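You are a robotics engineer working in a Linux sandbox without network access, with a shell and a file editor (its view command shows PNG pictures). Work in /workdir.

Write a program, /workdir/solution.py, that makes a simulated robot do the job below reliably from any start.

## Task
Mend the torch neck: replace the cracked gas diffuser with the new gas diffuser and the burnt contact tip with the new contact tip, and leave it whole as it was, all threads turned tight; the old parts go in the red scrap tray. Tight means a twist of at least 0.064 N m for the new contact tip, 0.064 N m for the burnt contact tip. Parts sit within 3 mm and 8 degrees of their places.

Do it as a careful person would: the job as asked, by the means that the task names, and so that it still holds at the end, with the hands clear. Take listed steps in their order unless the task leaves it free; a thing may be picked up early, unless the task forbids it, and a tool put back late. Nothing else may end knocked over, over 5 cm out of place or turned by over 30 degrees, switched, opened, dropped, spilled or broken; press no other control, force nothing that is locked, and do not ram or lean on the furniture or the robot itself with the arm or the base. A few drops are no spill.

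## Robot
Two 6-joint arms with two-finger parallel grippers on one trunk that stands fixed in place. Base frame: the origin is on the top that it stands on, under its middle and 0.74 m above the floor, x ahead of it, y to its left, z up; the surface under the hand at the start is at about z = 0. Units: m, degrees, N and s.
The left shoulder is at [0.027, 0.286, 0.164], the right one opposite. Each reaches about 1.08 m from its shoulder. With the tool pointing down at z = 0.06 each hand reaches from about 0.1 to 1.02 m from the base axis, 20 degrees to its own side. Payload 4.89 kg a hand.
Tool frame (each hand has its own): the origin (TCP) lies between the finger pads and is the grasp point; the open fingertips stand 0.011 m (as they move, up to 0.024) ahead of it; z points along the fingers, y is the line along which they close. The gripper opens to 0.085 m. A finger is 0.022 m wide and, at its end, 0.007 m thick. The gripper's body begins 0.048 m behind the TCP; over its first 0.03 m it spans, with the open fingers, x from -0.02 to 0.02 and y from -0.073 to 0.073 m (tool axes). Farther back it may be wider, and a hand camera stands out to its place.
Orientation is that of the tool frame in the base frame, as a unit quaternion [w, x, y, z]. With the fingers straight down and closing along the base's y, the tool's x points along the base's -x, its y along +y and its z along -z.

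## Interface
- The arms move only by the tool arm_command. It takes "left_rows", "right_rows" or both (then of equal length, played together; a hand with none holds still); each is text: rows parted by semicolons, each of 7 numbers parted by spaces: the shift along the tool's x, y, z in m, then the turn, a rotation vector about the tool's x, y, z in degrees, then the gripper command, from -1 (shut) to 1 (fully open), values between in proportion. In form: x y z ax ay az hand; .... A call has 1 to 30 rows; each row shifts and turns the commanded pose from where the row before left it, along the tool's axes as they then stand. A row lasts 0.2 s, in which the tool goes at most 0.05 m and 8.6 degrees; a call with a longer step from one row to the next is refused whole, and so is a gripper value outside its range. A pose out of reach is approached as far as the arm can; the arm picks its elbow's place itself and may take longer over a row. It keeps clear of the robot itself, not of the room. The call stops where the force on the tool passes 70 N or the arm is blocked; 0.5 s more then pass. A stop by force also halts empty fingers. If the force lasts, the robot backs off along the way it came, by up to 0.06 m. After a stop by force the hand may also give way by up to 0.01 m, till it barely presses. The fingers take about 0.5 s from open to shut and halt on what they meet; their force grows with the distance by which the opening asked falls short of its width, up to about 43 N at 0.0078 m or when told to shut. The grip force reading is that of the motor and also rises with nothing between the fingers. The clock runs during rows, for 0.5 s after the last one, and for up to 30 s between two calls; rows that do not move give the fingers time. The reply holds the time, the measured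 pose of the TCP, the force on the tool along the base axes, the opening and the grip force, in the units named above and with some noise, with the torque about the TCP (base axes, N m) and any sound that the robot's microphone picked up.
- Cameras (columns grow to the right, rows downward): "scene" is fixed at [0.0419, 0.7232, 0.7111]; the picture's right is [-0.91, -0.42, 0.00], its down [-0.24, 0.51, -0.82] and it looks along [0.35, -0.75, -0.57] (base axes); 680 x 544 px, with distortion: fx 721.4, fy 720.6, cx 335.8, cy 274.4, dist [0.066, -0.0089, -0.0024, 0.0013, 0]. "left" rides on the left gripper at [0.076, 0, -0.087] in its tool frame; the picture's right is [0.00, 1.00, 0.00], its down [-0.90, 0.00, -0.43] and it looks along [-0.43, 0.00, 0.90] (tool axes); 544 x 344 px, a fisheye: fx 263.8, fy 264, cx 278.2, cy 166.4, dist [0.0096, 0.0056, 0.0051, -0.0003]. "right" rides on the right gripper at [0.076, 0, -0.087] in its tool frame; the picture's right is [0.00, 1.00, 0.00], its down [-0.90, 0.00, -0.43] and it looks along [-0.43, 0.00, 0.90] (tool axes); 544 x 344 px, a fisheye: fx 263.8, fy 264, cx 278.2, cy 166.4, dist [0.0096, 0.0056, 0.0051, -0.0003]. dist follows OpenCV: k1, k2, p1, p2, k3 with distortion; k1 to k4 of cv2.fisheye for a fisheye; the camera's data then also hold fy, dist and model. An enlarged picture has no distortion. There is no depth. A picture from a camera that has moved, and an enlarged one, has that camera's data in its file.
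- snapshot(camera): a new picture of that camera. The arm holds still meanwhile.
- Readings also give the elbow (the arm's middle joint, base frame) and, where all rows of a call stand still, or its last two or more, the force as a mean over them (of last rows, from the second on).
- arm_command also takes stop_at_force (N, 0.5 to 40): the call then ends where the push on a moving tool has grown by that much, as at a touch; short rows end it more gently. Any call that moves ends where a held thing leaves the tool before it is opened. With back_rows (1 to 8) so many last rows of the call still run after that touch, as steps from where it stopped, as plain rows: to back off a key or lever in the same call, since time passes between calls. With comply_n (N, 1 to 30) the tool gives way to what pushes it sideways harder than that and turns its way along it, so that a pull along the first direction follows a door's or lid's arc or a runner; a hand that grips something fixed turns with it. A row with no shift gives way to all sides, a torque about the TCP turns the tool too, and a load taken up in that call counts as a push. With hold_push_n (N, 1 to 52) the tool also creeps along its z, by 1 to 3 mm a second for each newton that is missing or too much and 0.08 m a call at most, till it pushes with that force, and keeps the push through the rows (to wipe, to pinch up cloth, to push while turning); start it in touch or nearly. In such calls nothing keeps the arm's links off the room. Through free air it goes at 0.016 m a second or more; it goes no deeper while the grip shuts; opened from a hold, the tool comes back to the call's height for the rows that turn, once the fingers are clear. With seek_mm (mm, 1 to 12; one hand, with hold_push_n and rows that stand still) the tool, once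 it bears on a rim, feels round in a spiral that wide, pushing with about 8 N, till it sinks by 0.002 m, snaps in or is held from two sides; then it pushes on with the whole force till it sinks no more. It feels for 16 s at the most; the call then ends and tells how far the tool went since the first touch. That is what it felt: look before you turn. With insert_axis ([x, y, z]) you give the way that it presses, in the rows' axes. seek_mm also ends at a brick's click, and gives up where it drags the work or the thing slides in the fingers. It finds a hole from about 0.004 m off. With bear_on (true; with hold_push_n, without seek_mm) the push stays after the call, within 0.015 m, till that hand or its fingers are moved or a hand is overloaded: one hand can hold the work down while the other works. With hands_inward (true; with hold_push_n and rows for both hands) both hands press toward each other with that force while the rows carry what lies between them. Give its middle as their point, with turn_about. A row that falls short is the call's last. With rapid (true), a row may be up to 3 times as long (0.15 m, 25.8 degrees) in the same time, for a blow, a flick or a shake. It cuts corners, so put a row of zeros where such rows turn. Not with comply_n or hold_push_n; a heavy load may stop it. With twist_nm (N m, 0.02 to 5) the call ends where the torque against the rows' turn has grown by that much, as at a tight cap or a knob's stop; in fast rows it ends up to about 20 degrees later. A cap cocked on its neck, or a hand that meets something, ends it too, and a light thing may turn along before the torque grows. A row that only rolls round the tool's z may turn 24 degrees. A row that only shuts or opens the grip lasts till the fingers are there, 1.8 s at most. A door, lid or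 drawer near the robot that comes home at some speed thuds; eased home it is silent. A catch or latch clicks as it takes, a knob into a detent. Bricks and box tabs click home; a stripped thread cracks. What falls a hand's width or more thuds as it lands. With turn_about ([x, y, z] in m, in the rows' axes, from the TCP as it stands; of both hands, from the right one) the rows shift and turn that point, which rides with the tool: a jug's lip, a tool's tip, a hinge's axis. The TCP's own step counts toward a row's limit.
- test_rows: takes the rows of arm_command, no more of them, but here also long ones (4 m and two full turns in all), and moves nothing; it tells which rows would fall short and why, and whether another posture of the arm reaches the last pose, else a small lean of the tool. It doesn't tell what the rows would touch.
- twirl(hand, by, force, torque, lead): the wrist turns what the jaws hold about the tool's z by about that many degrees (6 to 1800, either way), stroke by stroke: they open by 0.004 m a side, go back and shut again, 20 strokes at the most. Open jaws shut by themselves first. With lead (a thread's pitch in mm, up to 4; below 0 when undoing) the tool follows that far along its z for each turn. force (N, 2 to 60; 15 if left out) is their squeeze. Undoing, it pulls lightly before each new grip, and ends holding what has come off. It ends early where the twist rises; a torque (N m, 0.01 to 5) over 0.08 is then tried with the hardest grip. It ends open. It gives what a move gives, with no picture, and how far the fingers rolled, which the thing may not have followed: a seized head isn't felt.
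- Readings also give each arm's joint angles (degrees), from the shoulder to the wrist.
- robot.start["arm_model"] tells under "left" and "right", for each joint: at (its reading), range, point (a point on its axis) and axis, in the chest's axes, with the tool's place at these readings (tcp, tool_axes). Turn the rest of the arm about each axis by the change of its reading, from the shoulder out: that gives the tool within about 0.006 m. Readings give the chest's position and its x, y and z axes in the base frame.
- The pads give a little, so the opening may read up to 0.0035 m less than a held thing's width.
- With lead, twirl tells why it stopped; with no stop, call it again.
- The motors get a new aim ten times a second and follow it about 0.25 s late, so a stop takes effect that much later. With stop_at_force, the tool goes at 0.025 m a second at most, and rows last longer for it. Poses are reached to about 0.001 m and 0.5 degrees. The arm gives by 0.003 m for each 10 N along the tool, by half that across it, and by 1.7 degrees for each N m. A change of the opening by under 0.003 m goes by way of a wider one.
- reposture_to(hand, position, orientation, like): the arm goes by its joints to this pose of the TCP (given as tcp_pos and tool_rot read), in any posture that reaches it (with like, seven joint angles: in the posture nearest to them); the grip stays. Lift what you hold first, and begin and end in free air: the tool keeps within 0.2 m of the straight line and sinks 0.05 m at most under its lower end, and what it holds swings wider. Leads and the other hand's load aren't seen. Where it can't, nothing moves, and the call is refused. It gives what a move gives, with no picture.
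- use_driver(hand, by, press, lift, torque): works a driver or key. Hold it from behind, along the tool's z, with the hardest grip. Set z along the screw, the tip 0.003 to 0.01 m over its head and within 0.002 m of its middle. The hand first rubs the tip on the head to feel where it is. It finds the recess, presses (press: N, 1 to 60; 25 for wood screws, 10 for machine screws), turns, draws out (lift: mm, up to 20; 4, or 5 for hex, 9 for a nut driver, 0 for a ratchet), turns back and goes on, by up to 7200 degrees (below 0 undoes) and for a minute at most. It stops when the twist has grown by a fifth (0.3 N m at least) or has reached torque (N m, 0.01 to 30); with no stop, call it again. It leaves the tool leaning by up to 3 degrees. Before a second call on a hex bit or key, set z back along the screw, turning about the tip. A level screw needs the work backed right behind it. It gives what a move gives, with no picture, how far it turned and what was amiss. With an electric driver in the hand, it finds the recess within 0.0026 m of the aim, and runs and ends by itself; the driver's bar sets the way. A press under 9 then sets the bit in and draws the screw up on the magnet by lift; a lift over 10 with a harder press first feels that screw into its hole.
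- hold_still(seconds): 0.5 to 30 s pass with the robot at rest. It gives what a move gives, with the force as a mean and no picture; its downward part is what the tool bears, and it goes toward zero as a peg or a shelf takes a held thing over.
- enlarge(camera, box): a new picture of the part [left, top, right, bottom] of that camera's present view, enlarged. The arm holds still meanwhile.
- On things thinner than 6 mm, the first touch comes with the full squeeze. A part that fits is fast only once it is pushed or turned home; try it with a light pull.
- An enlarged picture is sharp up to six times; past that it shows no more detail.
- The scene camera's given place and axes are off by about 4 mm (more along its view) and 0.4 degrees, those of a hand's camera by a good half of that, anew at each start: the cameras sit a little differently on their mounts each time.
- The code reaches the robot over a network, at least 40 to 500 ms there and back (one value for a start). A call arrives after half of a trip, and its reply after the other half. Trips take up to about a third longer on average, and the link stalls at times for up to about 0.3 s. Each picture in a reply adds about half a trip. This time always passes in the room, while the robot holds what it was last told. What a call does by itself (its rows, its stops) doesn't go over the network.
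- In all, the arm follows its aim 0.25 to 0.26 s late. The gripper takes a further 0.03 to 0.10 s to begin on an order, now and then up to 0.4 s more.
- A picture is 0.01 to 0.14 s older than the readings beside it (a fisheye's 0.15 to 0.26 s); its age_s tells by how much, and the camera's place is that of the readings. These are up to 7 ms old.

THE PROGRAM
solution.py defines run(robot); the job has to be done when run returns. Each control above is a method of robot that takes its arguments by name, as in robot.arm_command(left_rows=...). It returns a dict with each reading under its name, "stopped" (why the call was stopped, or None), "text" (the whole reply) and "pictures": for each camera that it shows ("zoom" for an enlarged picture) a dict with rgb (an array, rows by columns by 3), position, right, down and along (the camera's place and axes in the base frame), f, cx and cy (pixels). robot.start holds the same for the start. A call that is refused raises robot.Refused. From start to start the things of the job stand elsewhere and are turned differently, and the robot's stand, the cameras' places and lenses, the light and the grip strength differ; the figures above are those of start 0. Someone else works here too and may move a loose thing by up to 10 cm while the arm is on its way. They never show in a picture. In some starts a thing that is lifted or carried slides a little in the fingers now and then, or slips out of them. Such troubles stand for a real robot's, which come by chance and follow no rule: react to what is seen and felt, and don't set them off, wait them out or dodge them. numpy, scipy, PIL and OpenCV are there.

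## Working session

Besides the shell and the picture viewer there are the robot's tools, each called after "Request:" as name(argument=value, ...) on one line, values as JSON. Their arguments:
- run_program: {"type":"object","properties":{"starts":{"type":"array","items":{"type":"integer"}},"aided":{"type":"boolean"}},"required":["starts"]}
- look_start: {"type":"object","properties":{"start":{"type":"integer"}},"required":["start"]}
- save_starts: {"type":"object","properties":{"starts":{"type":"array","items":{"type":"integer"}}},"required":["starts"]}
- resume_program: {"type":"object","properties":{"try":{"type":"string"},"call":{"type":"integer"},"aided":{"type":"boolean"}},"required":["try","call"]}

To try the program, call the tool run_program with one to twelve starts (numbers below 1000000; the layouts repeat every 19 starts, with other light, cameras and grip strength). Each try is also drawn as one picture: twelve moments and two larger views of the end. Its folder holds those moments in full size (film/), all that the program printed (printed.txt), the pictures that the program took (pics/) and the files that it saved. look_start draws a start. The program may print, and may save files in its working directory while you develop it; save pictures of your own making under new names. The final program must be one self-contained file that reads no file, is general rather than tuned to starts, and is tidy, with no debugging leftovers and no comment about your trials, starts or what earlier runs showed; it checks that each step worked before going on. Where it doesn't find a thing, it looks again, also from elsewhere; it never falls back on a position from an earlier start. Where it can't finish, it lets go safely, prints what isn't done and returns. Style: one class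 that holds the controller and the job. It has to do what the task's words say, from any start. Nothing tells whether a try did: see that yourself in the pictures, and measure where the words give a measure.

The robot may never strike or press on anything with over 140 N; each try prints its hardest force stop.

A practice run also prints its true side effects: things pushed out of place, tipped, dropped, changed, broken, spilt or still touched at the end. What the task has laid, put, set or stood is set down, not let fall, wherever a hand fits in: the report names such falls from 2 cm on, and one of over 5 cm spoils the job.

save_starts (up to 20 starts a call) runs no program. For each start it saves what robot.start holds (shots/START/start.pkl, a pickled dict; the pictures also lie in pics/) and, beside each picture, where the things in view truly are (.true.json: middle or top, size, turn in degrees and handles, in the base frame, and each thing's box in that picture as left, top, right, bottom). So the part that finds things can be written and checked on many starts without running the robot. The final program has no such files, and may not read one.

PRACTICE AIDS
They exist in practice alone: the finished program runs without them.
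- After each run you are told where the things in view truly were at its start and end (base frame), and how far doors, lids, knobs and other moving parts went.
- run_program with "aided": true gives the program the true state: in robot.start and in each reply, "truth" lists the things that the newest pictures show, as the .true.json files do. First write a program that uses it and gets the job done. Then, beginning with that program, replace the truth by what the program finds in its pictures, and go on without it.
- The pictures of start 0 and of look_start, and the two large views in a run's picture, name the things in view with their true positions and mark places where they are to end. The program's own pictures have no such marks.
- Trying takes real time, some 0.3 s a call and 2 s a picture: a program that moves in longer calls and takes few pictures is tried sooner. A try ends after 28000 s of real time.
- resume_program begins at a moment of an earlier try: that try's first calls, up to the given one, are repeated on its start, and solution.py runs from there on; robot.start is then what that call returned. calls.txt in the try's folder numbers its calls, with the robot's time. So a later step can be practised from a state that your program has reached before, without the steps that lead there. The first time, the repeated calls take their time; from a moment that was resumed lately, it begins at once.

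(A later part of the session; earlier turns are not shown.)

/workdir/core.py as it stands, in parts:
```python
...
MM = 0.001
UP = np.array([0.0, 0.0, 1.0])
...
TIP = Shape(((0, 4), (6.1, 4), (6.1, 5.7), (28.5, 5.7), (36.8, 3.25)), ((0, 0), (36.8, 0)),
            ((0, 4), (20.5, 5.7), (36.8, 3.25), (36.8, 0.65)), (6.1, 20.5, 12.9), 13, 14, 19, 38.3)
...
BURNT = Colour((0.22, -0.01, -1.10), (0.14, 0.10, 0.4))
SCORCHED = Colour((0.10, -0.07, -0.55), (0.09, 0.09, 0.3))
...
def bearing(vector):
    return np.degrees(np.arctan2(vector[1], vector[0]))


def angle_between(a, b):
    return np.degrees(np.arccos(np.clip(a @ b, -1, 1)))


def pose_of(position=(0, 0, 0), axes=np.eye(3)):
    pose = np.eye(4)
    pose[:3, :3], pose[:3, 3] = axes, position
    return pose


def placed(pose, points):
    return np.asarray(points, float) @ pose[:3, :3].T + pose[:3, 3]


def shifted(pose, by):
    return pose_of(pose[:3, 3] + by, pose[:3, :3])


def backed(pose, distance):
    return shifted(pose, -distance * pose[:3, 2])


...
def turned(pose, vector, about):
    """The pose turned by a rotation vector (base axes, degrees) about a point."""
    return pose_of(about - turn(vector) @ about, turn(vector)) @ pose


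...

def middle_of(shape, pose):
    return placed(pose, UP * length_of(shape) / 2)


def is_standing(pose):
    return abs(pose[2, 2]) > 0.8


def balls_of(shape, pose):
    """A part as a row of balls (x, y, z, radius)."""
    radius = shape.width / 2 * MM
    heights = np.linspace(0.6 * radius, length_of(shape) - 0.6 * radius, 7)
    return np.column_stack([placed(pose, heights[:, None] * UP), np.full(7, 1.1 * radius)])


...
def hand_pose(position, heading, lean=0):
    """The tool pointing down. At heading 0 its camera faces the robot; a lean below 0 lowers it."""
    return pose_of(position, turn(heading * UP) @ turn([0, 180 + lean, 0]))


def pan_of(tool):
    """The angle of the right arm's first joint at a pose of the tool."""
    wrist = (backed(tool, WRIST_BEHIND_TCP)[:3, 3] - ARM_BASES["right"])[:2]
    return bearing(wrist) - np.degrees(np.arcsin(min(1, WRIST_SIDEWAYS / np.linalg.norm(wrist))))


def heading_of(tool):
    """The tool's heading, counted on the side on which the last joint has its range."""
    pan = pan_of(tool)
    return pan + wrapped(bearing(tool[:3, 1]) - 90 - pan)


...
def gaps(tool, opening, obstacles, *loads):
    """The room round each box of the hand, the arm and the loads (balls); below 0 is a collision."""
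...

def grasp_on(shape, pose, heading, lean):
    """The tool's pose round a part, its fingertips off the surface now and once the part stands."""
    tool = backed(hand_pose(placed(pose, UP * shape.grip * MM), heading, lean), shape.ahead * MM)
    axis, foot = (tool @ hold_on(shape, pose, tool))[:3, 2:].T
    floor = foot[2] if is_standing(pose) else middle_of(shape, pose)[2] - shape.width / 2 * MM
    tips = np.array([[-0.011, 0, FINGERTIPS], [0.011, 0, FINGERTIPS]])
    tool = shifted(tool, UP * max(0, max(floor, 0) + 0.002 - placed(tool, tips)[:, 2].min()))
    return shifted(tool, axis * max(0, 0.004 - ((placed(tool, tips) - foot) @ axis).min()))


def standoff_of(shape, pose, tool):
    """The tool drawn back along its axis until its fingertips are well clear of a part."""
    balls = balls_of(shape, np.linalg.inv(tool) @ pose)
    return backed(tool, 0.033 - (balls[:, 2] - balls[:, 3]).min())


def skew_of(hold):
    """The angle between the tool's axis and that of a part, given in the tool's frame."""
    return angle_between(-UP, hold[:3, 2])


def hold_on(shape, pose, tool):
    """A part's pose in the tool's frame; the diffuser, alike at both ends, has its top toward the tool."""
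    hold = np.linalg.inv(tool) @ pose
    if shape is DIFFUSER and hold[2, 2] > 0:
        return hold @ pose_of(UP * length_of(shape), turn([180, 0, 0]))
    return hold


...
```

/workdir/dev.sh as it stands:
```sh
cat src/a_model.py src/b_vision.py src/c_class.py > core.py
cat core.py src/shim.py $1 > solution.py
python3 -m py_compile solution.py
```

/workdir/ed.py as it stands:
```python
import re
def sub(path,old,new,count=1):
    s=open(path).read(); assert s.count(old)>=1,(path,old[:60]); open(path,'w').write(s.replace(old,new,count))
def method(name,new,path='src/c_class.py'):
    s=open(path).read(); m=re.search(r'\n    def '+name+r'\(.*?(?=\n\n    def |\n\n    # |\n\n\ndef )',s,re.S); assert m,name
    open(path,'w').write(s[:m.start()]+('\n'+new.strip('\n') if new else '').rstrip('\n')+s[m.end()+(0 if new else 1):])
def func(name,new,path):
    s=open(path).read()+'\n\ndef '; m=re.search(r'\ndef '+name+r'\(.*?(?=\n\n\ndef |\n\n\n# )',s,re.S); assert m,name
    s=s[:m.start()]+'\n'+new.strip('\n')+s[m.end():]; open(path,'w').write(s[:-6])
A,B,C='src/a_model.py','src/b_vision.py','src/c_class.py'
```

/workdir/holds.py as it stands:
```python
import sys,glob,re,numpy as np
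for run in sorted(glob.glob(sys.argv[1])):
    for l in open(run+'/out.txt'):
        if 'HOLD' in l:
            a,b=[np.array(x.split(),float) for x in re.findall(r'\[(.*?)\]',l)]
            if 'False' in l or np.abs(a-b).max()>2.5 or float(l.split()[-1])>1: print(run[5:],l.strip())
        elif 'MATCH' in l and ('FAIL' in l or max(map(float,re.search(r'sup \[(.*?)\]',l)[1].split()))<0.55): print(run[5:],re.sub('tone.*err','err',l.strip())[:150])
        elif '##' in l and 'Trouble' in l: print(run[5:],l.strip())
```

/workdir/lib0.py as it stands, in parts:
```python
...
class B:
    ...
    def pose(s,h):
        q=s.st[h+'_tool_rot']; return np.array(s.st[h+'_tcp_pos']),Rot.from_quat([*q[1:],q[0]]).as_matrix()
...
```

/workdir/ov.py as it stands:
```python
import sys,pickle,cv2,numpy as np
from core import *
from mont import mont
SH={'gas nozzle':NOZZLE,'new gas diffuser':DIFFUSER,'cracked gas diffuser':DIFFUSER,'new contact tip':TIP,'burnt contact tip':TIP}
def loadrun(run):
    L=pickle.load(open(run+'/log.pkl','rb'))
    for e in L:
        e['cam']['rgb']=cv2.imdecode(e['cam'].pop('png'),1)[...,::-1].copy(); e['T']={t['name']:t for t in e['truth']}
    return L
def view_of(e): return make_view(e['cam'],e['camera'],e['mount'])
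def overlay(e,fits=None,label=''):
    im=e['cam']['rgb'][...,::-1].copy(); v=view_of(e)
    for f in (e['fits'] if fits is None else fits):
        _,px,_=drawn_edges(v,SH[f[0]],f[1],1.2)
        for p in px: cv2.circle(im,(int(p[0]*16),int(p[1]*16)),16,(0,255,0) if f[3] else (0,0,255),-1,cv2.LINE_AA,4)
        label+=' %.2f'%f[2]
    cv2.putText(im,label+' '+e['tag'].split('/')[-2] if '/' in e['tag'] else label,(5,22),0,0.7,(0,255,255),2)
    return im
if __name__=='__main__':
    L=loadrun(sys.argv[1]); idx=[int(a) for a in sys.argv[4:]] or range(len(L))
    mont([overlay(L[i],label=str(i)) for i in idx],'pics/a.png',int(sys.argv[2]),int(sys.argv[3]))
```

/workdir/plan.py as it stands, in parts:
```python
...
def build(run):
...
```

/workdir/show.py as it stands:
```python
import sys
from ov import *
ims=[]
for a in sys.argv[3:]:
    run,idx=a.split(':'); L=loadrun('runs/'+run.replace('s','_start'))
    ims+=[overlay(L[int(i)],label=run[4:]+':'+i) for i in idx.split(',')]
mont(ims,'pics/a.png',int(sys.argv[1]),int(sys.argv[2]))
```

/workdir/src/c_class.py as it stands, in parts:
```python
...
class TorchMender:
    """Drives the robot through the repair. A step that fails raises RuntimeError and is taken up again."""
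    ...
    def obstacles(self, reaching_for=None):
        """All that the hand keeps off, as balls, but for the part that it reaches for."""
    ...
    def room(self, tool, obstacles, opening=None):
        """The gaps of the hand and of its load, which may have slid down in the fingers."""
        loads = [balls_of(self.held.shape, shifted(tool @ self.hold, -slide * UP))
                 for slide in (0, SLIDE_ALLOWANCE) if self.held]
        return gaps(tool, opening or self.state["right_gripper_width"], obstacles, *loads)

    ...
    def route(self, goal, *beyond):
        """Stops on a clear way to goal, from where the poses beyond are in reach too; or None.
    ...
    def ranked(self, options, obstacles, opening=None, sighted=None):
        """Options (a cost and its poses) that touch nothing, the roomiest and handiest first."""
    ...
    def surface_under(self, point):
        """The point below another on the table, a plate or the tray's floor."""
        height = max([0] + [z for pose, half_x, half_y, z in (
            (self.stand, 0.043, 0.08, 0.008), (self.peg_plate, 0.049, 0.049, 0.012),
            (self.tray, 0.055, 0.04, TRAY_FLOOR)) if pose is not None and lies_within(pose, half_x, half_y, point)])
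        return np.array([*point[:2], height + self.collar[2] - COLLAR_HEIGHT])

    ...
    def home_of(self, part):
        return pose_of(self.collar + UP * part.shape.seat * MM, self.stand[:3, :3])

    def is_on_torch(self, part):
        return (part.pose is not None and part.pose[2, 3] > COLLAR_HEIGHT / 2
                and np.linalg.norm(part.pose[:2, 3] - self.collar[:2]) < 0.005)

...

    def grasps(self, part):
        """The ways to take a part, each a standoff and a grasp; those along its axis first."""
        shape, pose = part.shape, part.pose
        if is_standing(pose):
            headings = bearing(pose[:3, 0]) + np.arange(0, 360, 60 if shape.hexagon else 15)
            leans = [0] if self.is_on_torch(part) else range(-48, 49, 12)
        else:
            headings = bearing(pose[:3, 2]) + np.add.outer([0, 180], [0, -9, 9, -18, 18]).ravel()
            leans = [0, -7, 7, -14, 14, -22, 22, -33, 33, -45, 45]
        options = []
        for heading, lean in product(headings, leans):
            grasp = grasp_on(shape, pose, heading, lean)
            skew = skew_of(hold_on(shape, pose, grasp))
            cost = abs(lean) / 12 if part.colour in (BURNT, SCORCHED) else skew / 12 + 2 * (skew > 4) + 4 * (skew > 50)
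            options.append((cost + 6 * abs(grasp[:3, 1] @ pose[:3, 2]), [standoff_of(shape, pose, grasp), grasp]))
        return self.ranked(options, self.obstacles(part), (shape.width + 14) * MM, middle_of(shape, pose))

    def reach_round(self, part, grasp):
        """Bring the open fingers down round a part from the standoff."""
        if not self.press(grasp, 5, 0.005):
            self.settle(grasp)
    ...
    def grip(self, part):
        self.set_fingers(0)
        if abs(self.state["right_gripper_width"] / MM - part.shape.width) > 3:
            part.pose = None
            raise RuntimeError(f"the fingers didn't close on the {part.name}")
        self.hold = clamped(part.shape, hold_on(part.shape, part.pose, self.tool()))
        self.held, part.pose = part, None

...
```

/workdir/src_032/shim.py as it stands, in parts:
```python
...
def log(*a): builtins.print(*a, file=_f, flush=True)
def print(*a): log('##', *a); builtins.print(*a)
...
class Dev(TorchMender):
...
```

```bash
cd /workdir; kill -- -$(cat /tmp/bash_jobs.1000/61340c03d8ad/pid) 2>/dev/null; cat > t17.py <<'E'
from plan import *
import sys,time
run=sys.argv[1]; m=build(run)
m.new_tip.pose=m.new_diffuser.pose=None
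p=getattr(m,sys.argv[2]); ob=m.obstacles(p)
def ok(pose,offs,gape,leans,rolls=(0,),ups=(0,)):
    near=ob[np.linalg.norm(ob[:,:3]-pose[:3,3],axis=1)<0.35]
    hs=np.arange(0,360,60 if p.shape.hexagon else 15)
    for u,r,o,l,h in product(ups,rolls,offs,leans,hs):
        g=grasp_on(p.shape,pose,h,l); g=turned(g,r*g[:3,0],middle_of(p.shape,pose)); g=shifted(g,o*MM*g[:3,0]+UP*(u+abs(r)*0.35)*MM)
        if abs(heading_of(g)-pan_of(g))>168: continue
        if gaps(g,(p.shape.width+gape)*MM,near).min()>0 and gaps(standoff_of(p.shape,pose,g),(p.shape.width+gape)*MM,near).min()>0: return True
    return False
L=(0,12,-12,24,-24,36,-36,48,-48)
for dx in range(56,-57,-8):
    row=''
    for dy in range(40,-125,-10):
        pt=m.surface_under(m.collar+[dx*MM,dy*MM,0]); pose=pose_of(pt)
        b=balls_of(p.shape,pose); o=ob[ob[:,2]+ob[:,3]>pt[2]+0.002]
        if (cdist(b[:,:3],o[:,:3])-o[:,3]-b[:,3:]).min()<-0.001: row+=' #'; continue
        row+=' .' if ok(pose,(0,),14,L) else ' g' if ok(pose,(0,),10,L) else ' o' if ok(pose,(6,-6),10,L) else ' l' if ok(pose,(0,6,-6),10,(60,-60)) else ' X'
    print('%4d'%dx,row,flush=True)
E
export OMP_NUM_THREADS=1 OPENBLAS_NUM_THREADS=1; (time timeout 550 python3 t17.py runs/033_start270 new_diffuser) > m1.txt 2>&1 & timeout 550 python3 t17.py runs/033_start270 new_tip > m2.txt 2>&1; wait; cat m1.txt m2.txt
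```

```text
  56  . . . . l . . . . . . . . . . . .
  48  # # # # # # # # # # # # # # # # #
  40  . # # . . . . . . . . o o o # # #
  32  # # # . . . . . . o o # # # # # #
  24  # # # . . . X . X X # # # # # # #
  16  . # . . . . X X # # # # # # # # #
   8  . . . . . o # # # # # # # # # # #
   0  . . . . . o # # # # # # # # # # #
  -8  . . . . . o # # # # # # # # # # #
 -16  . # . . . . o o # # # # # # # # #
 -24  # # # . . . . . X X # # # # # # #
 -32  # # # . . . . . . o o # # # # # #
 -40  . # # . . . . . . . . o o o # # #
 -48  # # # # # # # # # # # # # # # # #
 -56  . . . . . . . . . . . . . . . . .

real	1m41.964s
user	1m39.808s
sys	0m0.312s
  56  . o l g g g g o . . . . . . . . .
  48  . X o l X X X X . . . . g o o o .
  40  . # # o . . . X . g o o o o # # #
  32  . # # l X X X X g X X # # # # # #
  24  . # # . o X X X X X X # # # # # #
  16  . . . . . . # # # # # # # # # # #
   8  . . . . . # # # # # # # # # # # #
   0  . . . . # # # # # # # # # # # # #
  -8  . . . . . # # # # # # # # # # # #
 -16  . . . . . . # # # # # # # # # # #
 -24  . # # . . . . X X X X # # # # # #
 -32  . # # . . . . . g X X # # # # # #
 -40  . # # . . . . . . g o o o o # # #
 -48  . . . . . . . . . . . . . . . . .
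 -56  . . . . . . . . . . . . . . . . .
```

```bash
cd /workdir; python3 - <<'E'
from ed import *
import re
sub(A,'''def middle_of(shape, pose):''','''def gape_of(shape):
    """The opening at which the fingers pass round a part."""
    return (shape.width + 11) * MM


def middle_of(shape, pose):''')
sub(A,'''def grasp_on(shape, pose, heading, lean):
    """The tool's pose round a part, its fingertips off the surface now and once the part stands."""
    tool = backed(hand_pose(placed(pose, UP * shape.grip * MM), heading, lean), shape.ahead * MM)
''','''def grasp_on(shape, pose, heading, lean, aside=0):
    """The tool's pose round a part, its fingertips off the surface now and once the part stands."""
    tool = hand_pose(placed(pose, UP * shape.grip * MM), heading, lean) @ pose_of([aside, 0, -shape.ahead * MM])
''')
s=open(C).read()
s,n=re.subn(r'\((part\.shape|shape|TIP)\.width \+ 1[24]\) \* MM',r'gape_of(\1)',s); print(n); open(C,'w').write(s)
method('grasps','''
    def grasps(self, part):
        """The ways to take a part, each a standoff and a grasp; those along its axis first."""
        shape, pose = part.shape, part.pose
        if is_standing(pose):
            headings = bearing(pose[:3, 0]) + np.arange(0, 360, 60 if shape.hexagon else 15)
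            leans = range(-48, 49, 12)
        else:
            headings = bearing(pose[:3, 2]) + np.add.outer([0, 180], [0, -9, 9, -18, 18]).ravel()
            leans = [0, -7, 7, -14, 14, -22, 22, -33, 33, -45, 45]
        slants = [(0, 0)] if self.is_on_torch(part) else product(leans, (0, -0.006, 0.006))
        options = []
        for heading, (lean, aside) in product(headings, slants):
            grasp = grasp_on(shape, pose, heading, lean, aside)
            skew = skew_of(hold_on(shape, pose, grasp))
            cost = abs(lean) / 12 if part.colour in (BURNT, SCORCHED) else skew / 12 + 2 * (skew > 4) + 4 * (skew > 50)
            cost += 6 * abs(grasp[:3, 1] @ pose[:3, 2]) + 400 * abs(aside)
            options.append((cost, [standoff_of(shape, pose, grasp), grasp]))
        return self.ranked(options, self.obstacles(part), gape_of(shape), middle_of(shape, pose))
''')
E
sh dev.sh; grep -n "gape_of\|\.width" src/c_class.py
cat > t18.py <<'E'
from plan import *
import time
for run,name,idx in (('runs/033_start270','new_diffuser',48),('runs/033_start274','new_diffuser',118),('runs/033_start273','new_tip',35),('runs/033_start265','new_tip',41),('runs/031_start254','new_tip',32),('runs/031_start258','nozzle',19)):
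    m=build(run); L=loadrun(run); m.new_tip.pose=m.new_diffuser.pose=None
    for p in (m.old_tip,m.old_diffuser): p.pose=m.home_of(p)
    p=getattr(m,name); p.pose=L[idx]['fits'][-1][1]
    m.aim=hand_pose([0.3,0.0,0.3],60); m.tool=lambda:m.aim; m.state=dict(m.state,right_gripper_width=gape_of(p.shape))
    t0=time.time(); G=m.grasps(p); print(run,len(G),'%.1fs'%(time.time()-t0))
    for g in G[:3]: print('  h%.0f l%.0f'%(heading_of(g[1]),angle_between(-UP,g[1][:3,2])),middle_of(p.shape,np.linalg.inv(g[1])@p.pose)*1e3,m.room(g[1],m.obstacles(p))*1e3,m.route(*g) is not None)
E
OMP_NUM_THREADS=1 python3 t18.py
```

```text
6
421:        return self.ranked(options, self.obstacles(part), gape_of(shape), middle_of(shape, pose))
432:        if abs(self.state["right_gripper_width"] / MM - part.shape.width) > 3:
442:        self.set_fingers(gape_of(part.shape))
447:        self.set_fingers(gape_of(part.shape))
474:        self.set_fingers(gape_of(part.shape))
523:                for over, down, *later in self.ranked(options, self.obstacles(), gape_of(shape))]
630:        self.set_fingers(gape_of(TIP))
runs/033_start270 0 6.9s
runs/033_start274 0 2.9s
runs/033_start273 0 3.0s
runs/033_start265 0 3.1s
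runs/031_start254 0 3.3s
runs/031_start258 75 2.9s
  h56 l7 [ 1.2 -0.  14.9] [ 1.9  1.4  8.1  3.4  4.2 35.5 40.8 38.3 30.7] True
  h56 l0 [ 1.5 -0.  13.5] [ 2.   1.4  8.7  4.6  5.8 42.  27.9 46.  28.7] True
  h56 l7 [ 1.8 -0.  14.5] [ 1.9  1.4 11.4  7.4 12.  49.2 13.9 53.3  7.1] True
```

```bash
cd /workdir; cat > t19.py <<'E'
from plan import *
for run,name,idx in (('runs/033_start270','new_diffuser',48),('runs/033_start274','new_diffuser',118),('runs/033_start273','new_tip',35),('runs/033_start265','new_tip',41),('runs/031_start254','new_tip',32)):
    m=build(run); L=loadrun(run); m.new_tip.pose=m.new_diffuser.pose=None
    p=getattr(m,name); p.pose=L[idx]['fits'][-1][1]; ob=m.obstacles(p); R=[]
    print(run,placed(np.linalg.inv(m.stand),middle_of(p.shape,p.pose))*1e3,bearing(p.pose[:3,2]))
    hs=range(0,360,15) if is_standing(p.pose) else bearing(p.pose[:3,2])+np.add.outer([0,180],[0,-9,9,-18,18,-27,27]).ravel()
    for h,l,a in product(hs,range(-72,73,12),(0,-.006,.006)):
        g=grasp_on(p.shape,p.pose,h,l,a); r=gaps(g,gape_of(p.shape),ob)
        if abs(heading_of(g)-pan_of(g))<168: R.append((r.min(),round(heading_of(g)),l,a,r*1e3))
    for r in sorted(R,key=lambda r:-r[0])[:4]: print('  ',r[1:])
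E
OMP_NUM_THREADS=1 python3 t19.py; python3 show.py 2 600 033s270:48 033s265:41
```

```text
runs/033_start270 [21.6  6.9 19. ] -44.39163469973837
   (15, 24, -0.006, array([ 3.1,  4.9,  5.4,  7.1, 12.9, 16.9,  2.1, 25.7, 27.5]))
   (15, 24, 0, array([ 3.1,  1.1, -0. ,  1.7,  7.4, 11.4,  2.1, 30.4, 31.5]))
   (30, 24, -0.006, array([ 3.1,  1.2, -2.8, -2.4,  3.2,  7.1,  3.6, 32.5, 33.4]))
   (0, 24, -0.006, array([ 3.1,  0.3, -3. , 15.8, 21.8, 25.8, -2.4, 25.6, 29. ]))
runs/033_start274 [15.1  7.5 17.5] 52.53605833510502
   (26, 36, -0.006, array([ 1. ,  0.3,  1.3,  6.1, 15.6, 28.8,  0.4, 65.8, 41.4]))
   (206, -36, 0.006, array([ 1. ,  0.3,  1.3,  6.1, 15.6, 28.8, 39.7, 11.1, 41.4]))
   (26, 48, -0.006, array([ 0.4, -0.4,  8. , 16.9, 29.8, 46.8,  6.9, 43.9,  2.8]))
   (206, -36, 0, array([ 0.9, -0.7,  0.1,  4.8, 14.4, 27.6, 39.7,  9. , 42.9]))
runs/033_start273 [90.9 64.7  6.4] -84.03290581905527
   (123, 60, -0.006, array([-1.3,  3.4,  7.6, 17.1, 28. , 21.9, 59.7,  2.4, 53.6]))
   (123, 48, -0.006, array([-2.7,  3.4, 12.9, 25.1, 18.1, 46. , 56.6, 23.9, 45.5]))
   (-111, 12, -0.006, array([-2. , -3.3, -2.6, -1.2, -2.9, 18.4, 26.8, 38.4, 53.5]))
   (69, -12, 0.006, array([-2. , -3.3, -2.6, -1.2, -2.9, 18.4, 20. , 31.7, 53.5]))
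runs/033_start265 [ 1.1 25.8 14.5] 55.50629755408409
   (83, 60, -0.006, array([-1.1, -2.1,  2.7, 12.1, 28. , 42.2, 12.8, 20.3, 74.8]))
   (74, 60, -0.006, array([-1.3, -2.3,  2.8, 12.4, 28.3, 42.2, 13.1, 20.3, 63.7]))
   (65, 60, -0.006, array([-1.7, -2.7,  3.1, 13. , 29. , 42.2, 13.8, 20.3, 38.4]))
   (56, 60, -0.006, array([-2.3, -3.1,  3.7, 13.9, 30.1, 42.2, 14.8, 20.3, 15.2]))
runs/031_start254 [94.3 39.   6.4] 103.6734466539056
   (77, -36, 0.006, array([-1.1, -1.4,  6.9,  8.6,  8.8, 18.2, 18.6, 59.5, 93.7]))
   (-103, 36, -0.006, array([-1.1, -1.4,  6.9,  8.6,  8.8, 18.2, 50.8, 22.7, 93.7]))
   (86, -36, 0.006, array([ -0.6,  -3.9,   1.7,   2.5,   0.9,  28.6,  31.3,  56.2, 101.5]))
   (-94, 36, -0.006, array([ -0.6,  -3.9,   1.7,   2.5,   0.9,  28.6,  51.4,  39.2, 101.5]))
```

View /workdir/pics/a.png

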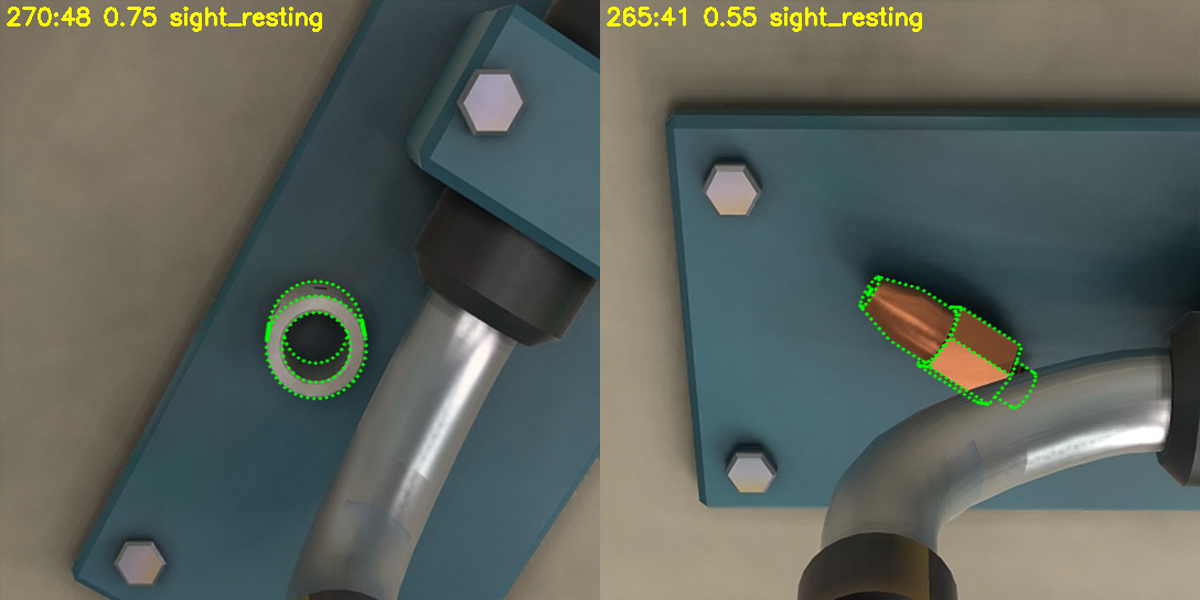

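```bash
cd /workdir; cat > offs.py <<'E'

_seen = set()
_rng = np.random.default_rng()
def _grasps(s, part):
    G = TorchMender.grasps(s, part)
    if s.is_on_torch(part) or part.name in _seen or not is_standing(part.pose): return G
    if not hasattr(part, 'pick'): part.pick = (_rng.choice([0, 0, 12, 24, 36, 48]), _rng.choice([-6, 6]))
    lean, aside = part.pick
    def ok(g):
        h = np.linalg.inv(g[1]) @ part.pose; p = placed(h, UP * part.shape.grip * MM)
        ref = [grasp_on(part.shape, part.pose, heading_of(g[1]), l, aside * MM) for l in (lean, -lean)]
        return any(np.allclose(r, g[1], atol=2e-4) for r in ref)
    H = [g for g in G if ok(g)]
    log('FORCED', part.name, part.pick, len(H))
    return H + G
Dev.grasps = _grasps
def _grip(s, part):
    if not s.is_on_torch(part): _seen.add(part.name)
    TorchMender.grip(s, part)
Dev.grip = _grip
E
sh dev.sh offs.py
```

```text
(no output)
```

Request:
run_program(starts=[279,280,281,282,283,284,285,286,287,288,289,290], aided=true)

```text
start 279: the program ran to its end; ended at 560 s after 233 calls; force stops 0; side effects: none; picture: runs/034_start279/film.png
truly, at the start (base frame, m): new gas diffuser middle [0.343, 0.128, 0.011], turned -115.0 degrees; new contact tip middle [0.299, 0.056, 0.019], turned -122.0 degrees; gas nozzle middle [0.275, -0.05, 0.152], turned -90.0 degrees; burnt contact tip middle [0.275, -0.05, 0.169], turned -90.0 degrees; red scrap tray top [0.208, -0.29, 0.004], turned -113.0 degrees; leaflet middle [0.516, -0.101, 0.133], turned -92.0 degrees
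truly, at the end (base frame, m): new gas diffuser middle [0.275, -0.05, 0.146], turned -53.0 degrees; new contact tip middle [0.275, -0.05, 0.169], turned -38.0 degrees; gas nozzle middle [0.275, -0.05, 0.151], turned -90.0 degrees; cracked gas diffuser middle [0.194, -0.318, 0.015], turned -90.0 degrees; burnt contact tip middle [0.224, -0.256, 0.01], turned 151.0 degrees; red scrap tray top [0.208, -0.29, 0.004], turned -113.0 degrees; leaflet middle [0.516, -0.101, 0.133], turned -92.0 degrees; red scrap tray middle [0.208, -0.29, 0.013], turned -113.0 degrees
The torch neck is mended.
calls 233 pics 29 time 559.7 real 881

start 280: the program ran to its end; ended at 599 s after 258 calls; force stops 0; side effects: none; picture: runs/034_start280/film.png
truly, at the start (base frame, m): new gas diffuser middle [0.066, 0.163, 0.011], turned -98.0 degrees; new contact tip middle [0.275, 0.309, 0.019], turned -56.0 degrees; gas nozzle middle [0.175, 0.1, 0.152], turned -90.0 degrees; burnt contact tip middle [0.175, 0.1, 0.169], turned -90.0 degrees; red scrap tray top [0.308, 0.104, 0.004], turned 91.0 degrees; leaflet middle [0.519, 0.116, 0.133], turned -104.0 degrees; red scrap tray middle [0.308, 0.104, 0.013], turned 91.0 degrees; electrode carton middle [0.59, 0.57, 0.02], turned -86.0 degrees
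truly, at the end (base frame, m): new contact tip middle [0.175, 0.1, 0.169], turned 28.0 degrees; gas nozzle middle [0.175, 0.1, 0.151], turned -90.0 degrees; cracked gas diffuser middle [0.307, 0.122, 0.015], turned -2.0 degrees; burnt contact tip middle [0.307, 0.08, 0.023], turned -120.0 degrees; red scrap tray top [0.308, 0.104, 0.004], turned 91.0 degrees
The torch neck is mended.
calls 258 pics 31 time 599.0 real 946

start 281: the program ran to its end; ended at 613 s after 283 calls; force stops 0; side effects: none; picture: runs/034_start281/film.png
truly, at the start (base frame, m): new gas diffuser middle [0.208, 0.181, 0.023], turned 38.0 degrees; new contact tip middle [0.305, 0.082, 0.019], turned -149.0 degrees; gas nozzle middle [0.225, 0.0, 0.152], turned -90.0 degrees; burnt contact tip middle [0.225, 0.0, 0.169], turned -90.0 degrees; red scrap tray top [0.238, -0.224, 0.004], turned -61.0 degrees; leaflet middle [0.534, -0.067, 0.133], turned -108.0 degrees; electrode carton middle [0.64, 0.47, 0.02], turned -86.0 degrees
truly, at the end (base frame, m): new gas diffuser middle [0.225, 0.0, 0.146], turned 38.0 degrees; new contact tip middle [0.225, 0.0, 0.169], turned 31.0 degrees; gas nozzle middle [0.225, 0.0, 0.151], turned -90.0 degrees; cracked gas diffuser middle [0.228, -0.205, 0.015], turned -93.0 degrees; burnt contact tip middle [0.252, -0.243, 0.023], turned -150.0 degrees; red scrap tray top [0.238, -0.224, 0.004], turned -61.0 degrees; leaflet middle [0.534, -0.067, 0.133], turned -108.0 degrees; red scrap tray middle [0.238, -0.224, 0.013], turned -61.0 degrees
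The torch neck is mended.
calls 283 pics 33 time 612.9 real 1016

start 282: the program ran to its end; ended at 656 s after 273 calls; force stops 0; side effects: none; picture: runs/034_start282/film.png
truly, at the start (base frame, m): new gas diffuser middle [0.323, 0.259, 0.011], turned -143.0 degrees; new contact tip middle [0.167, -0.029, 0.019], turned -54.0 degrees; gas nozzle middle [0.275, 0.0, 0.152], turned -90.0 degrees; burnt contact tip middle [0.275, 0.0, 0.169], turned -90.0 degrees; red scrap tray top [0.19, -0.264, 0.004], turned -107.0 degrees; leaflet middle [0.513, 0.023, 0.133], turned -93.0 degrees
truly, at the end (base frame, m): new gas diffuser middle [0.275, 0.0, 0.146], turned -158.0 degrees; new contact tip middle [0.275, 0.0, 0.169], turned 86.0 degrees; gas nozzle middle [0.275, 0.0, 0.151], turned -75.0 degrees; cracked gas diffuser middle [0.178, -0.292, 0.015], turned -91.0 degrees; burnt contact tip middle [0.208, -0.233, 0.01], turned -30.0 degrees; red scrap tray top [0.19, -0.264, 0.004], turned -107.0 degrees; leaflet middle [0.513, 0.023, 0.133], turned -93.0 degrees; red scrap tray middle [0.19, -0.264, 0.013], turned -107.0 degrees
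The torch neck is mended.
calls 273 pics 34 time 655.6 real 1019

start 283: the program ran to its end; ended at 678 s after 255 calls; force stops 0; side effects: none; picture: runs/034_start283/film.png
truly, at the start (base frame, m): new gas diffuser middle [0.191, 0.173, 0.011], turned -61.0 degrees; new contact tip middle [0.301, 0.176, 0.019], turned -173.0 degrees; gas nozzle middle [0.275, 0.1, 0.152], turned -90.0 degrees; burnt contact tip middle [0.275, 0.1, 0.169], turned -90.0 degrees; red scrap tray top [0.284, -0.167, 0.004], turned -68.0 degrees; leaflet middle [0.501, 0.155, 0.133], turned -96.0 degrees; red scrap tray middle [0.284, -0.167, 0.013], turned -68.0 degrees
truly, at the end (base frame, m): new gas diffuser middle [0.275, 0.1, 0.146], turned -146.0 degrees; new contact tip middle [0.275, 0.1, 0.169], turned 33.0 degrees; gas nozzle middle [0.275, 0.1, 0.151], turned -90.0 degrees; cracked gas diffuser middle [0.277, -0.147, 0.015], turned -30.0 degrees; burnt contact tip middle [0.294, -0.186, 0.023], turned 31.0 degrees; red scrap tray top [0.284, -0.167, 0.004], turned -68.0 degrees; red scrap tray middle [0.284, -0.167, 0.013], turned -68.0 degrees
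The torch neck is mended.
calls 255 pics 31 time 677.7 real 1042

start 284: the program ran to its end; ended at 680 s after 281 calls; force stops 0; side effects: none; picture: runs/034_start284/film.png
truly, at the start (base frame, m): new gas diffuser middle [0.296, 0.282, 0.023], turned -19.0 degrees; new contact tip middle [0.182, 0.068, 0.019], turned -155.0 degrees; gas nozzle middle [0.275, 0.1, 0.152], turned -90.0 degrees; burnt contact tip middle [0.275, 0.1, 0.169], turned -90.0 degrees; red scrap tray top [0.327, -0.125, 0.004], turned -61.0 degrees; leaflet middle [0.543, 0.046, 0.133], turned -93.0 degrees
truly, at the end (base frame, m): new gas diffuser middle [0.275, 0.1, 0.146], turned -79.0 degrees; new contact tip middle [0.275, 0.1, 0.169], turned -86.0 degrees; gas nozzle middle [0.275, 0.1, 0.151], turned -90.0 degrees; cracked gas diffuser middle [0.314, -0.104, 0.015], turned -149.0 degrees; burnt contact tip middle [0.337, -0.147, 0.023], turned -148.0 degrees; red scrap tray top [0.327, -0.125, 0.004], turned -61.0 degrees; red scrap tray middle [0.327, -0.125, 0.013], turned -61.0 degrees
The torch neck is mended.
calls 281 pics 33 time 679.8 real 1039

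start 285: the program ran to its end; ended at 597 s after 267 calls; force stops 0; side effects: none; picture: runs/034_start285/film.png
truly, at the start (base frame, m): new gas diffuser middle [0.372, 0.123, 0.011], turned 70.0 degrees; new contact tip middle [0.192, -0.014, 0.019], turned -63.0 degrees; gas nozzle middle [0.275, 0.05, 0.152], turned -90.0 degrees; burnt contact tip middle [0.275, 0.05, 0.169], turned -90.0 degrees; red scrap tray top [0.175, -0.141, 0.004], turned -63.0 degrees; leaflet middle [0.576, 0.067, 0.133], turned -107.0 degrees
truly, at the end (base frame, m): new gas diffuser middle [0.275, 0.05, 0.146], turned 40.0 degrees; new contact tip middle [0.275, 0.05, 0.169], turned -29.0 degrees; gas nozzle middle [0.275, 0.05, 0.151], turned -150.0 degrees; cracked gas diffuser middle [0.185, -0.16, 0.015], turned -90.0 degrees; burnt contact tip middle [0.163, -0.121, 0.023], turned -91.0 degrees; red scrap tray top [0.175, -0.141, 0.004], turned -63.0 degrees; red scrap tray middle [0.175, -0.141, 0.013], turned -63.0 degrees
The torch neck is mended.
calls 267 pics 33 time 596.7 real 966

start 286: the program ran to its end; ended at 600 s after 252 calls; force stops 0; side effects: none; picture: runs/034_start286/film.png
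truly, at the start (base frame, m): new gas diffuser middle [0.347, 0.031, 0.011], turned 159.0 degrees; new contact tip middle [0.104, 0.135, 0.019], turned -149.0 degrees; gas nozzle middle [0.275, -0.05, 0.152], turned -90.0 degrees; burnt contact tip middle [0.275, -0.05, 0.169], turned -90.0 degrees; red scrap tray top [0.368, -0.273, 0.004], turned -79.0 degrees; leaflet middle [0.51, 0.03, 0.133], turned -96.0 degrees
truly, at the end (base frame, m): new gas diffuser middle [0.275, -0.05, 0.146], turned -80.0 degrees; new contact tip middle [0.275, -0.05, 0.169], turned -99.0 degrees; gas nozzle middle [0.275, -0.05, 0.151], turned -120.0 degrees; cracked gas diffuser middle [0.364, -0.254, 0.015], turned -150.0 degrees; burnt contact tip middle [0.375, -0.293, 0.023], turned -90.0 degrees; red scrap tray top [0.368, -0.273, 0.004], turned -79.0 degrees; leaflet middle [0.51, 0.03, 0.133], turned -96.0 degrees; red scrap tray middle [0.368, -0.273, 0.013], turned -79.0 degrees
The torch neck is mended.
calls 252 pics 31 time 599.6 real 962

start 287: the program ran to its end; ended at 595 s after 277 calls; force stops 0; side effects: none; picture: runs/034_start287/film.png
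truly, at the start (base frame, m): new gas diffuser middle [0.208, 0.117, 0.011], turned 135.0 degrees; new contact tip middle [0.094, 0.065, 0.019], turned 76.0 degrees; gas nozzle middle [0.225, 0.05, 0.152], turned -90.0 degrees; burnt contact tip middle [0.225, 0.05, 0.169], turned -90.0 degrees; red scrap tray top [0.095, -0.163, 0.004], turned -119.0 degrees; leaflet middle [0.476, -0.009, 0.133], turned -92.0 degrees
truly, at the end (base frame, m): new gas diffuser middle [0.225, 0.05, 0.146], turned 136.0 degrees; new contact tip middle [0.225, 0.05, 0.169], turned -145.0 degrees; gas nozzle middle [0.225, 0.05, 0.151], turned -90.0 degrees; cracked gas diffuser middle [0.076, -0.193, 0.015], turned -92.0 degrees; burnt contact tip middle [0.112, -0.131, 0.01], turned 154.0 degrees; red scrap tray top [0.096, -0.163, 0.004], turned -119.0 degrees; leaflet middle [0.476, -0.009, 0.133], turned -92.0 degrees
The torch neck is mended.
calls 277 pics 33 time 594.7 real 995

start 288: the program ran to its end; ended at 546 s after 240 calls; force stops 0; side effects: none; picture: runs/034_start288/film.png
truly, at the start (base frame, m): new gas diffuser middle [0.15, -0.001, 0.011], turned 121.0 degrees; new contact tip middle [0.222, 0.025, 0.019], turned -84.0 degrees; gas nozzle middle [0.225, -0.05, 0.152], turned -90.0 degrees; burnt contact tip middle [0.225, -0.05, 0.169], turned -90.0 degrees; red scrap tray top [0.257, -0.312, 0.004], turned -83.0 degrees; leaflet middle [0.434, 0.012, 0.133], turned -93.0 degrees
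truly, at the end (base frame, m): new gas diffuser middle [0.225, -0.05, 0.146], turned -132.0 degrees; new contact tip middle [0.225, -0.05, 0.169], turned 26.0 degrees; gas nozzle middle [0.225, -0.05, 0.151], turned -91.0 degrees; cracked gas diffuser middle [0.253, -0.3, 0.015], turned -30.0 degrees; burnt contact tip middle [0.274, -0.311, 0.01], turned -57.0 degrees; red scrap tray top [0.257, -0.312, 0.004], turned -83.0 degrees; leaflet middle [0.434, 0.012, 0.133], turned -93.0 degrees; red scrap tray middle [0.257, -0.312, 0.013], turned -83.0 degrees
The torch neck is mended.
calls 240 pics 29 time 546.3 real 885

start 289: the program ran to its end; ended at 786 s after 320 calls; force stops 0; side effects: none; picture: runs/034_start289/film.png
truly, at the start (base frame, m): new gas diffuser middle [0.25, 0.054, 0.019], turned -6.0 degrees; new contact tip middle [0.197, 0.15, 0.019], turned 133.0 degrees; gas nozzle middle [0.275, 0.05, 0.152], turned -90.0 degrees; burnt contact tip middle [0.275, 0.05, 0.169], turned -90.0 degrees; red scrap tray top [0.162, -0.199, 0.004], turned -80.0 degrees; leaflet middle [0.49, 0.085, 0.133], turned -97.0 degrees
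truly, at the end (base frame, m): new gas diffuser middle [0.275, 0.05, 0.146], turned -43.0 degrees; new contact tip middle [0.275, 0.05, 0.169], turned -149.0 degrees; gas nozzle middle [0.275, 0.05, 0.151], turned -80.0 degrees; cracked gas diffuser middle [0.168, -0.228, 0.015], turned -95.0 degrees; burnt contact tip middle [0.154, -0.163, 0.01], turned 170.0 degrees; red scrap tray top [0.162, -0.199, 0.004], turned -80.0 degrees; red scrap tray middle [0.162, -0.199, 0.013], turned -80.0 degrees
Trouble: the new contact tip isn't where it was
The torch neck is mended.
calls 320 pics 43 time 786.0 real 1235

start 290: the program ran to its end; ended at 641 s after 252 calls; force stops 0; side effects: none; picture: runs/034_start290/film.png
truly, at the start (base frame, m): new gas diffuser middle [0.153, 0.123, 0.011], turned 33.0 degrees; new contact tip middle [0.117, 0.147, 0.019], turned 88.0 degrees; gas nozzle middle [0.225, 0.0, 0.152], turned -90.0 degrees; burnt contact tip middle [0.225, 0.0, 0.169], turned -90.0 degrees; red scrap tray top [0.158, -0.256, 0.004], turned -74.0 degrees; leaflet middle [0.513, 0.014, 0.133], turned -94.0 degrees
truly, at the end (base frame, m): new gas diffuser middle [0.225, 0.0, 0.146], turned 81.0 degrees; new contact tip middle [0.225, 0.0, 0.169], turned -149.0 degrees; gas nozzle middle [0.225, 0.0, 0.151], turned -90.0 degrees; cracked gas diffuser middle [0.163, -0.286, 0.015], turned -61.0 degrees; burnt contact tip middle [0.168, -0.222, 0.01], turned -24.0 degrees; red scrap tray top [0.158, -0.256, 0.004], turned -74.0 degrees; leaflet middle [0.513, 0.014, 0.133], turned -94.0 degrees; red scrap tray middle [0.158, -0.256, 0.013], turned -74.0 degrees
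The torch neck is mended.
calls 252 pics 31 time 640.6 real 1040
```

```bash
cd /workdir; ls runs | tail -3; for r in runs/034_start*; do echo "$r: $(grep FORCED $r/out.txt | sed 's/FORCED //; s/np.int64//g; s/new //; s/gas //; s/contact //' | uniq | tr '\n' ';')"; done; python3 holds.py 'runs/034_*' | cut -c1-170 | head -50
```

```text
034_start288
034_start289
034_start290
runs/034_start279: diffuser ((24), (6)) 7;tip ((0), (6)) 4;nozzle ((0), (-6)) 22;
runs/034_start280: diffuser ((0), (6)) 19;tip ((36), (-6)) 7;nozzle ((36), (-6)) 31;
runs/034_start281: diffuser ((48), (6)) 13;tip ((12), (6)) 11;nozzle ((12), (6)) 44;
runs/034_start282: diffuser ((24), (6)) 24;tip ((48), (-6)) 1;nozzle ((36), (-6)) 30;
runs/034_start283: diffuser ((24), (-6)) 28;tip ((36), (6)) 3;nozzle ((0), (6)) 23;
runs/034_start284: diffuser ((12), (6)) 20;tip ((12), (6)) 9;nozzle ((48), (6)) 21;
runs/034_start285: diffuser ((24), (6)) 38;tip ((12), (-6)) 9;nozzle ((48), (6)) 16;
runs/034_start286: diffuser ((0), (6)) 20;tip ((12), (-6)) 9;nozzle ((24), (-6)) 34;
runs/034_start287: diffuser ((12), (-6)) 13;tip ((48), (6)) 3;nozzle ((12), (-6)) 46;
runs/034_start288: diffuser ((0), (6)) 16;tip ((48), (6)) 1;nozzle ((0), (6)) 22;
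runs/034_start289: diffuser ((48), (-6)) 10;tip ((48), (6)) 2;nozzle ((0), (6)) 22;
runs/034_start290: diffuser ((0), (-6)) 22;tip ((12), (6)) 10;nozzle ((36), (6)) 26;
034_start279 MATCH 13 burnt contact tip OK sup [0.49 0.26 0.41 0.30] [246.2 -226.1 131.2] tilt 15.9 err [0.2 0.9 0.2] tilt 16 0.7s
034_start279 HOLD new gas diffuser True [-6.0 0.0 17.8] -> [-5.6 0.4 17.8] skew 23.9
034_start280 MATCH 13 burnt contact tip OK sup [0.50 0.41 0.26 0.32] [274.7 80.9 150.8] tilt 1.1 err [-0.3 -1.1 0.8] tilt 1 0.5s
034_start280 HOLD new contact tip True [3.4 0.0 15.3] -> [3.0 0.2 15.3] skew 36.2
034_start280 HOLD gas nozzle True [5.1 -0.0 13.7] -> [4.8 -0.6 13.7] skew 35.8
034_start281 MATCH 13 burnt contact tip FAIL sup [0.46 0.38 0.46 0.47] [204.4 -160.7 131.1] tilt 14.6 err [0.4 0.3 0.1] tilt 14 0.8s
034_start281 HOLD burnt contact tip False [0.1 0.0 15.1] -> [0.1 0.0 15.1] skew 0.3
034_start281 HOLD new gas diffuser True [-6.5 -0.0 18.2] -> [-6.1 -0.3 18.2] skew 48.0
034_start281 HOLD new contact tip True [-4.8 -0.0 14.6] -> [-4.8 0.2 14.6] skew 12.0
034_start281 HOLD gas nozzle True [-5.8 -0.0 14.0] -> [-6.8 -0.2 14.0] skew 12.0
034_start282 MATCH 10 new gas diffuser FAIL sup [0.21 0.15 0.14 0.17] [170.5 -27.2 11.7] tilt 0.0 err [-152.5 -286.2 0.7] tilt 0 0.6s
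034_start282 MATCH 14 burnt contact tip OK sup [0.49 0.44 0.40 0.49] [229.2 -203.4 132.0] tilt 15.6 err [0.2 1.6 -0.0] tilt 15 0.7s
034_start282 HOLD new gas diffuser True [-6.5 0.0 18.6] -> [-6.7 -0.5 18.6] skew 24.0
034_start282 HOLD new contact tip True [5.1 -0.0 19.3] -> [4.8 -0.1 19.3] skew 47.8
034_start282 HOLD gas nozzle True [5.1 -0.0 13.8] -> [4.8 0.0 13.8] skew 35.9
034_start283 MATCH 13 burnt contact tip FAIL sup [0.45 0.18 0.37 0.46] [255.4 -147.4 147.3] tilt 1.2 err [0.4 0.6 0.3] tilt 2 0.8s
034_start283 HOLD burnt contact tip False [-0.0 0.0 14.3] -> [-0.0 0.0 14.3] skew 0.0
034_start283 HOLD new gas diffuser True [3.9 0.0 23.0] -> [3.6 -0.0 23.0] skew 24.0
034_start283 HOLD new contact tip True [-3.3 0.0 15.6] -> [-3.8 -0.5 15.6] skew 36.1
034_start284 MATCH 13 burnt contact tip OK sup [0.53 0.50 0.46 0.51] [288.1 -123.4 149.7] tilt 0.3 err [-0.9 0.6 0.7] tilt 0 0.8s
034_start284 HOLD new gas diffuser True [-4.8 -0.0 18.0] -> [-4.6 0.2 18.0] skew 11.8
034_start284 HOLD new contact tip True [-5.1 0.0 14.5] -> [-5.9 0.0 14.5] skew 11.8
034_start284 HOLD gas nozzle True [-7.1 0.0 13.1] -> [-7.5 0.3 13.1] skew 48.1
034_start285 MATCH 13 burnt contact tip OK sup [0.50 0.36 0.49 0.51] [161.3 -108.0 148.2] tilt 0.4 err [0.3 1.0 1.2] tilt 1 0.5s
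034_start285 HOLD new gas diffuser True [-5.8 -0.0 17.9] -> [-5.5 -0.3 17.9] skew 24.0
034_start285 HOLD new contact tip True [4.8 0.0 14.8] -> [4.8 -0.8 14.8] skew 12.1
034_start285 HOLD gas nozzle True [-6.8 -0.0 13.5] -> [-6.6 -1.7 13.5] skew 48.0
034_start286 MATCH 13 burnt contact tip FAIL sup [0.46 0.34 0.17 0.46] [349.7 -238.6 149.0] tilt 0.7 err [-0.3 0.4 0.0] tilt 1 0.7s
034_start286 HOLD burnt contact tip False [0.0 -0.0 15.1] -> [0.0 -0.0 15.1] skew 0.1
034_start286 HOLD new contact tip True [4.5 -0.0 15.0] -> [3.8 -0.1 15.0] skew 12.0
034_start286 HOLD gas nozzle True [5.5 -0.0 13.0] -> [5.1 0.6 13.0] skew 23.9
034_start287 MATCH 13 burnt contact tip OK sup [0.49 0.43 0.21 0.48] [34.1 -127.9 133.1] tilt 15.7 err [0.1 0.1 0.1] tilt 15 0.9s
034_start287 HOLD new gas diffuser True [5.1 -0.0 20.6] -> [4.6 -0.5 20.6] skew 12.3
034_start287 HOLD new contact tip True [-2.0 0.0 16.3] -> [-2.2 -0.6 16.3] skew 47.8
034_start287 HOLD gas nozzle True [5.2 0.0 13.8] -> [4.3 -0.7 13.8] skew 12.1
034_start288 MATCH 13 burnt contact tip OK sup [0.53 0.50 0.45 0.53] [292.7 -250.0 133.7] tilt 14.7 err [-0.3 0.0 -0.3] tilt 14 0.7s
034_start288 HOLD new contact tip True [-2.8 -0.0 16.6] -> [-2.6 -0.0 16.6] skew 48.0
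034_start289 MATCH 13 burnt contact tip OK sup [0.29 0.54 0.54 0.17] [124.4 -141.9 133.0] tilt 8.6 err [-0.6 0.1 0.0] tilt 8 0.8s
034_start289 HOLD burnt contact tip True [-0.1 -0.0 14.7] -> [1.1 0.7 14.7] skew 7.0
034_start289 HOLD new gas diffuser True [-0.8 0.0 24.8] -> [-1.0 0.4 24.8] skew 47.9
034_start289 HOLD new contact tip True [-3.3 -0.0 15.4] -> [-3.3 0.1 15.4] skew 47.9
034_start289 MATCH 25 new contact tip FAIL sup [0.27 0.45 0.27 0.25] [144.1 95.3 6.7] tilt 90.0 err [-4.9 -8.7 0.7] tilt 90 0.6s
034_start289 ## Trouble: the new contact tip isn't where it was
034_start289 MATCH 26 new contact tip FAIL sup [0.31 0.21 0.22 0.22] [271.6 50.8 154.0] tilt 0.0 err [122.6 -53.2 148.0] tilt 90 0.7s
034_start289 MATCH 27 new contact tip FAIL sup [0.26 0.24 0.22 0.23] [274.5 49.6 154.5] tilt 0.0 err [125.5 -54.4 148.5] tilt 90 0.4s
034_start289 HOLD new contact tip True [-6.8 0.0 21.4] -> [-7.2 0.1 21.4] skew 44.7
034_start290 MATCH 13 burnt contact tip OK sup [0.52 0.17 0.42 0.52] [196.6 -192.2 132.8] tilt 15.8 err [-0.4 0.8 0.8] tilt 16 0.8s
034_start290 HOLD new contact tip True [-5.2 0.0 15.0] -> [-5.3 1.0 15.0] skew 12.0
034_start290 HOLD gas nozzle True [-7.1 0.0 13.7] -> [-7.5 1.0 13.7] skew 35.9
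```

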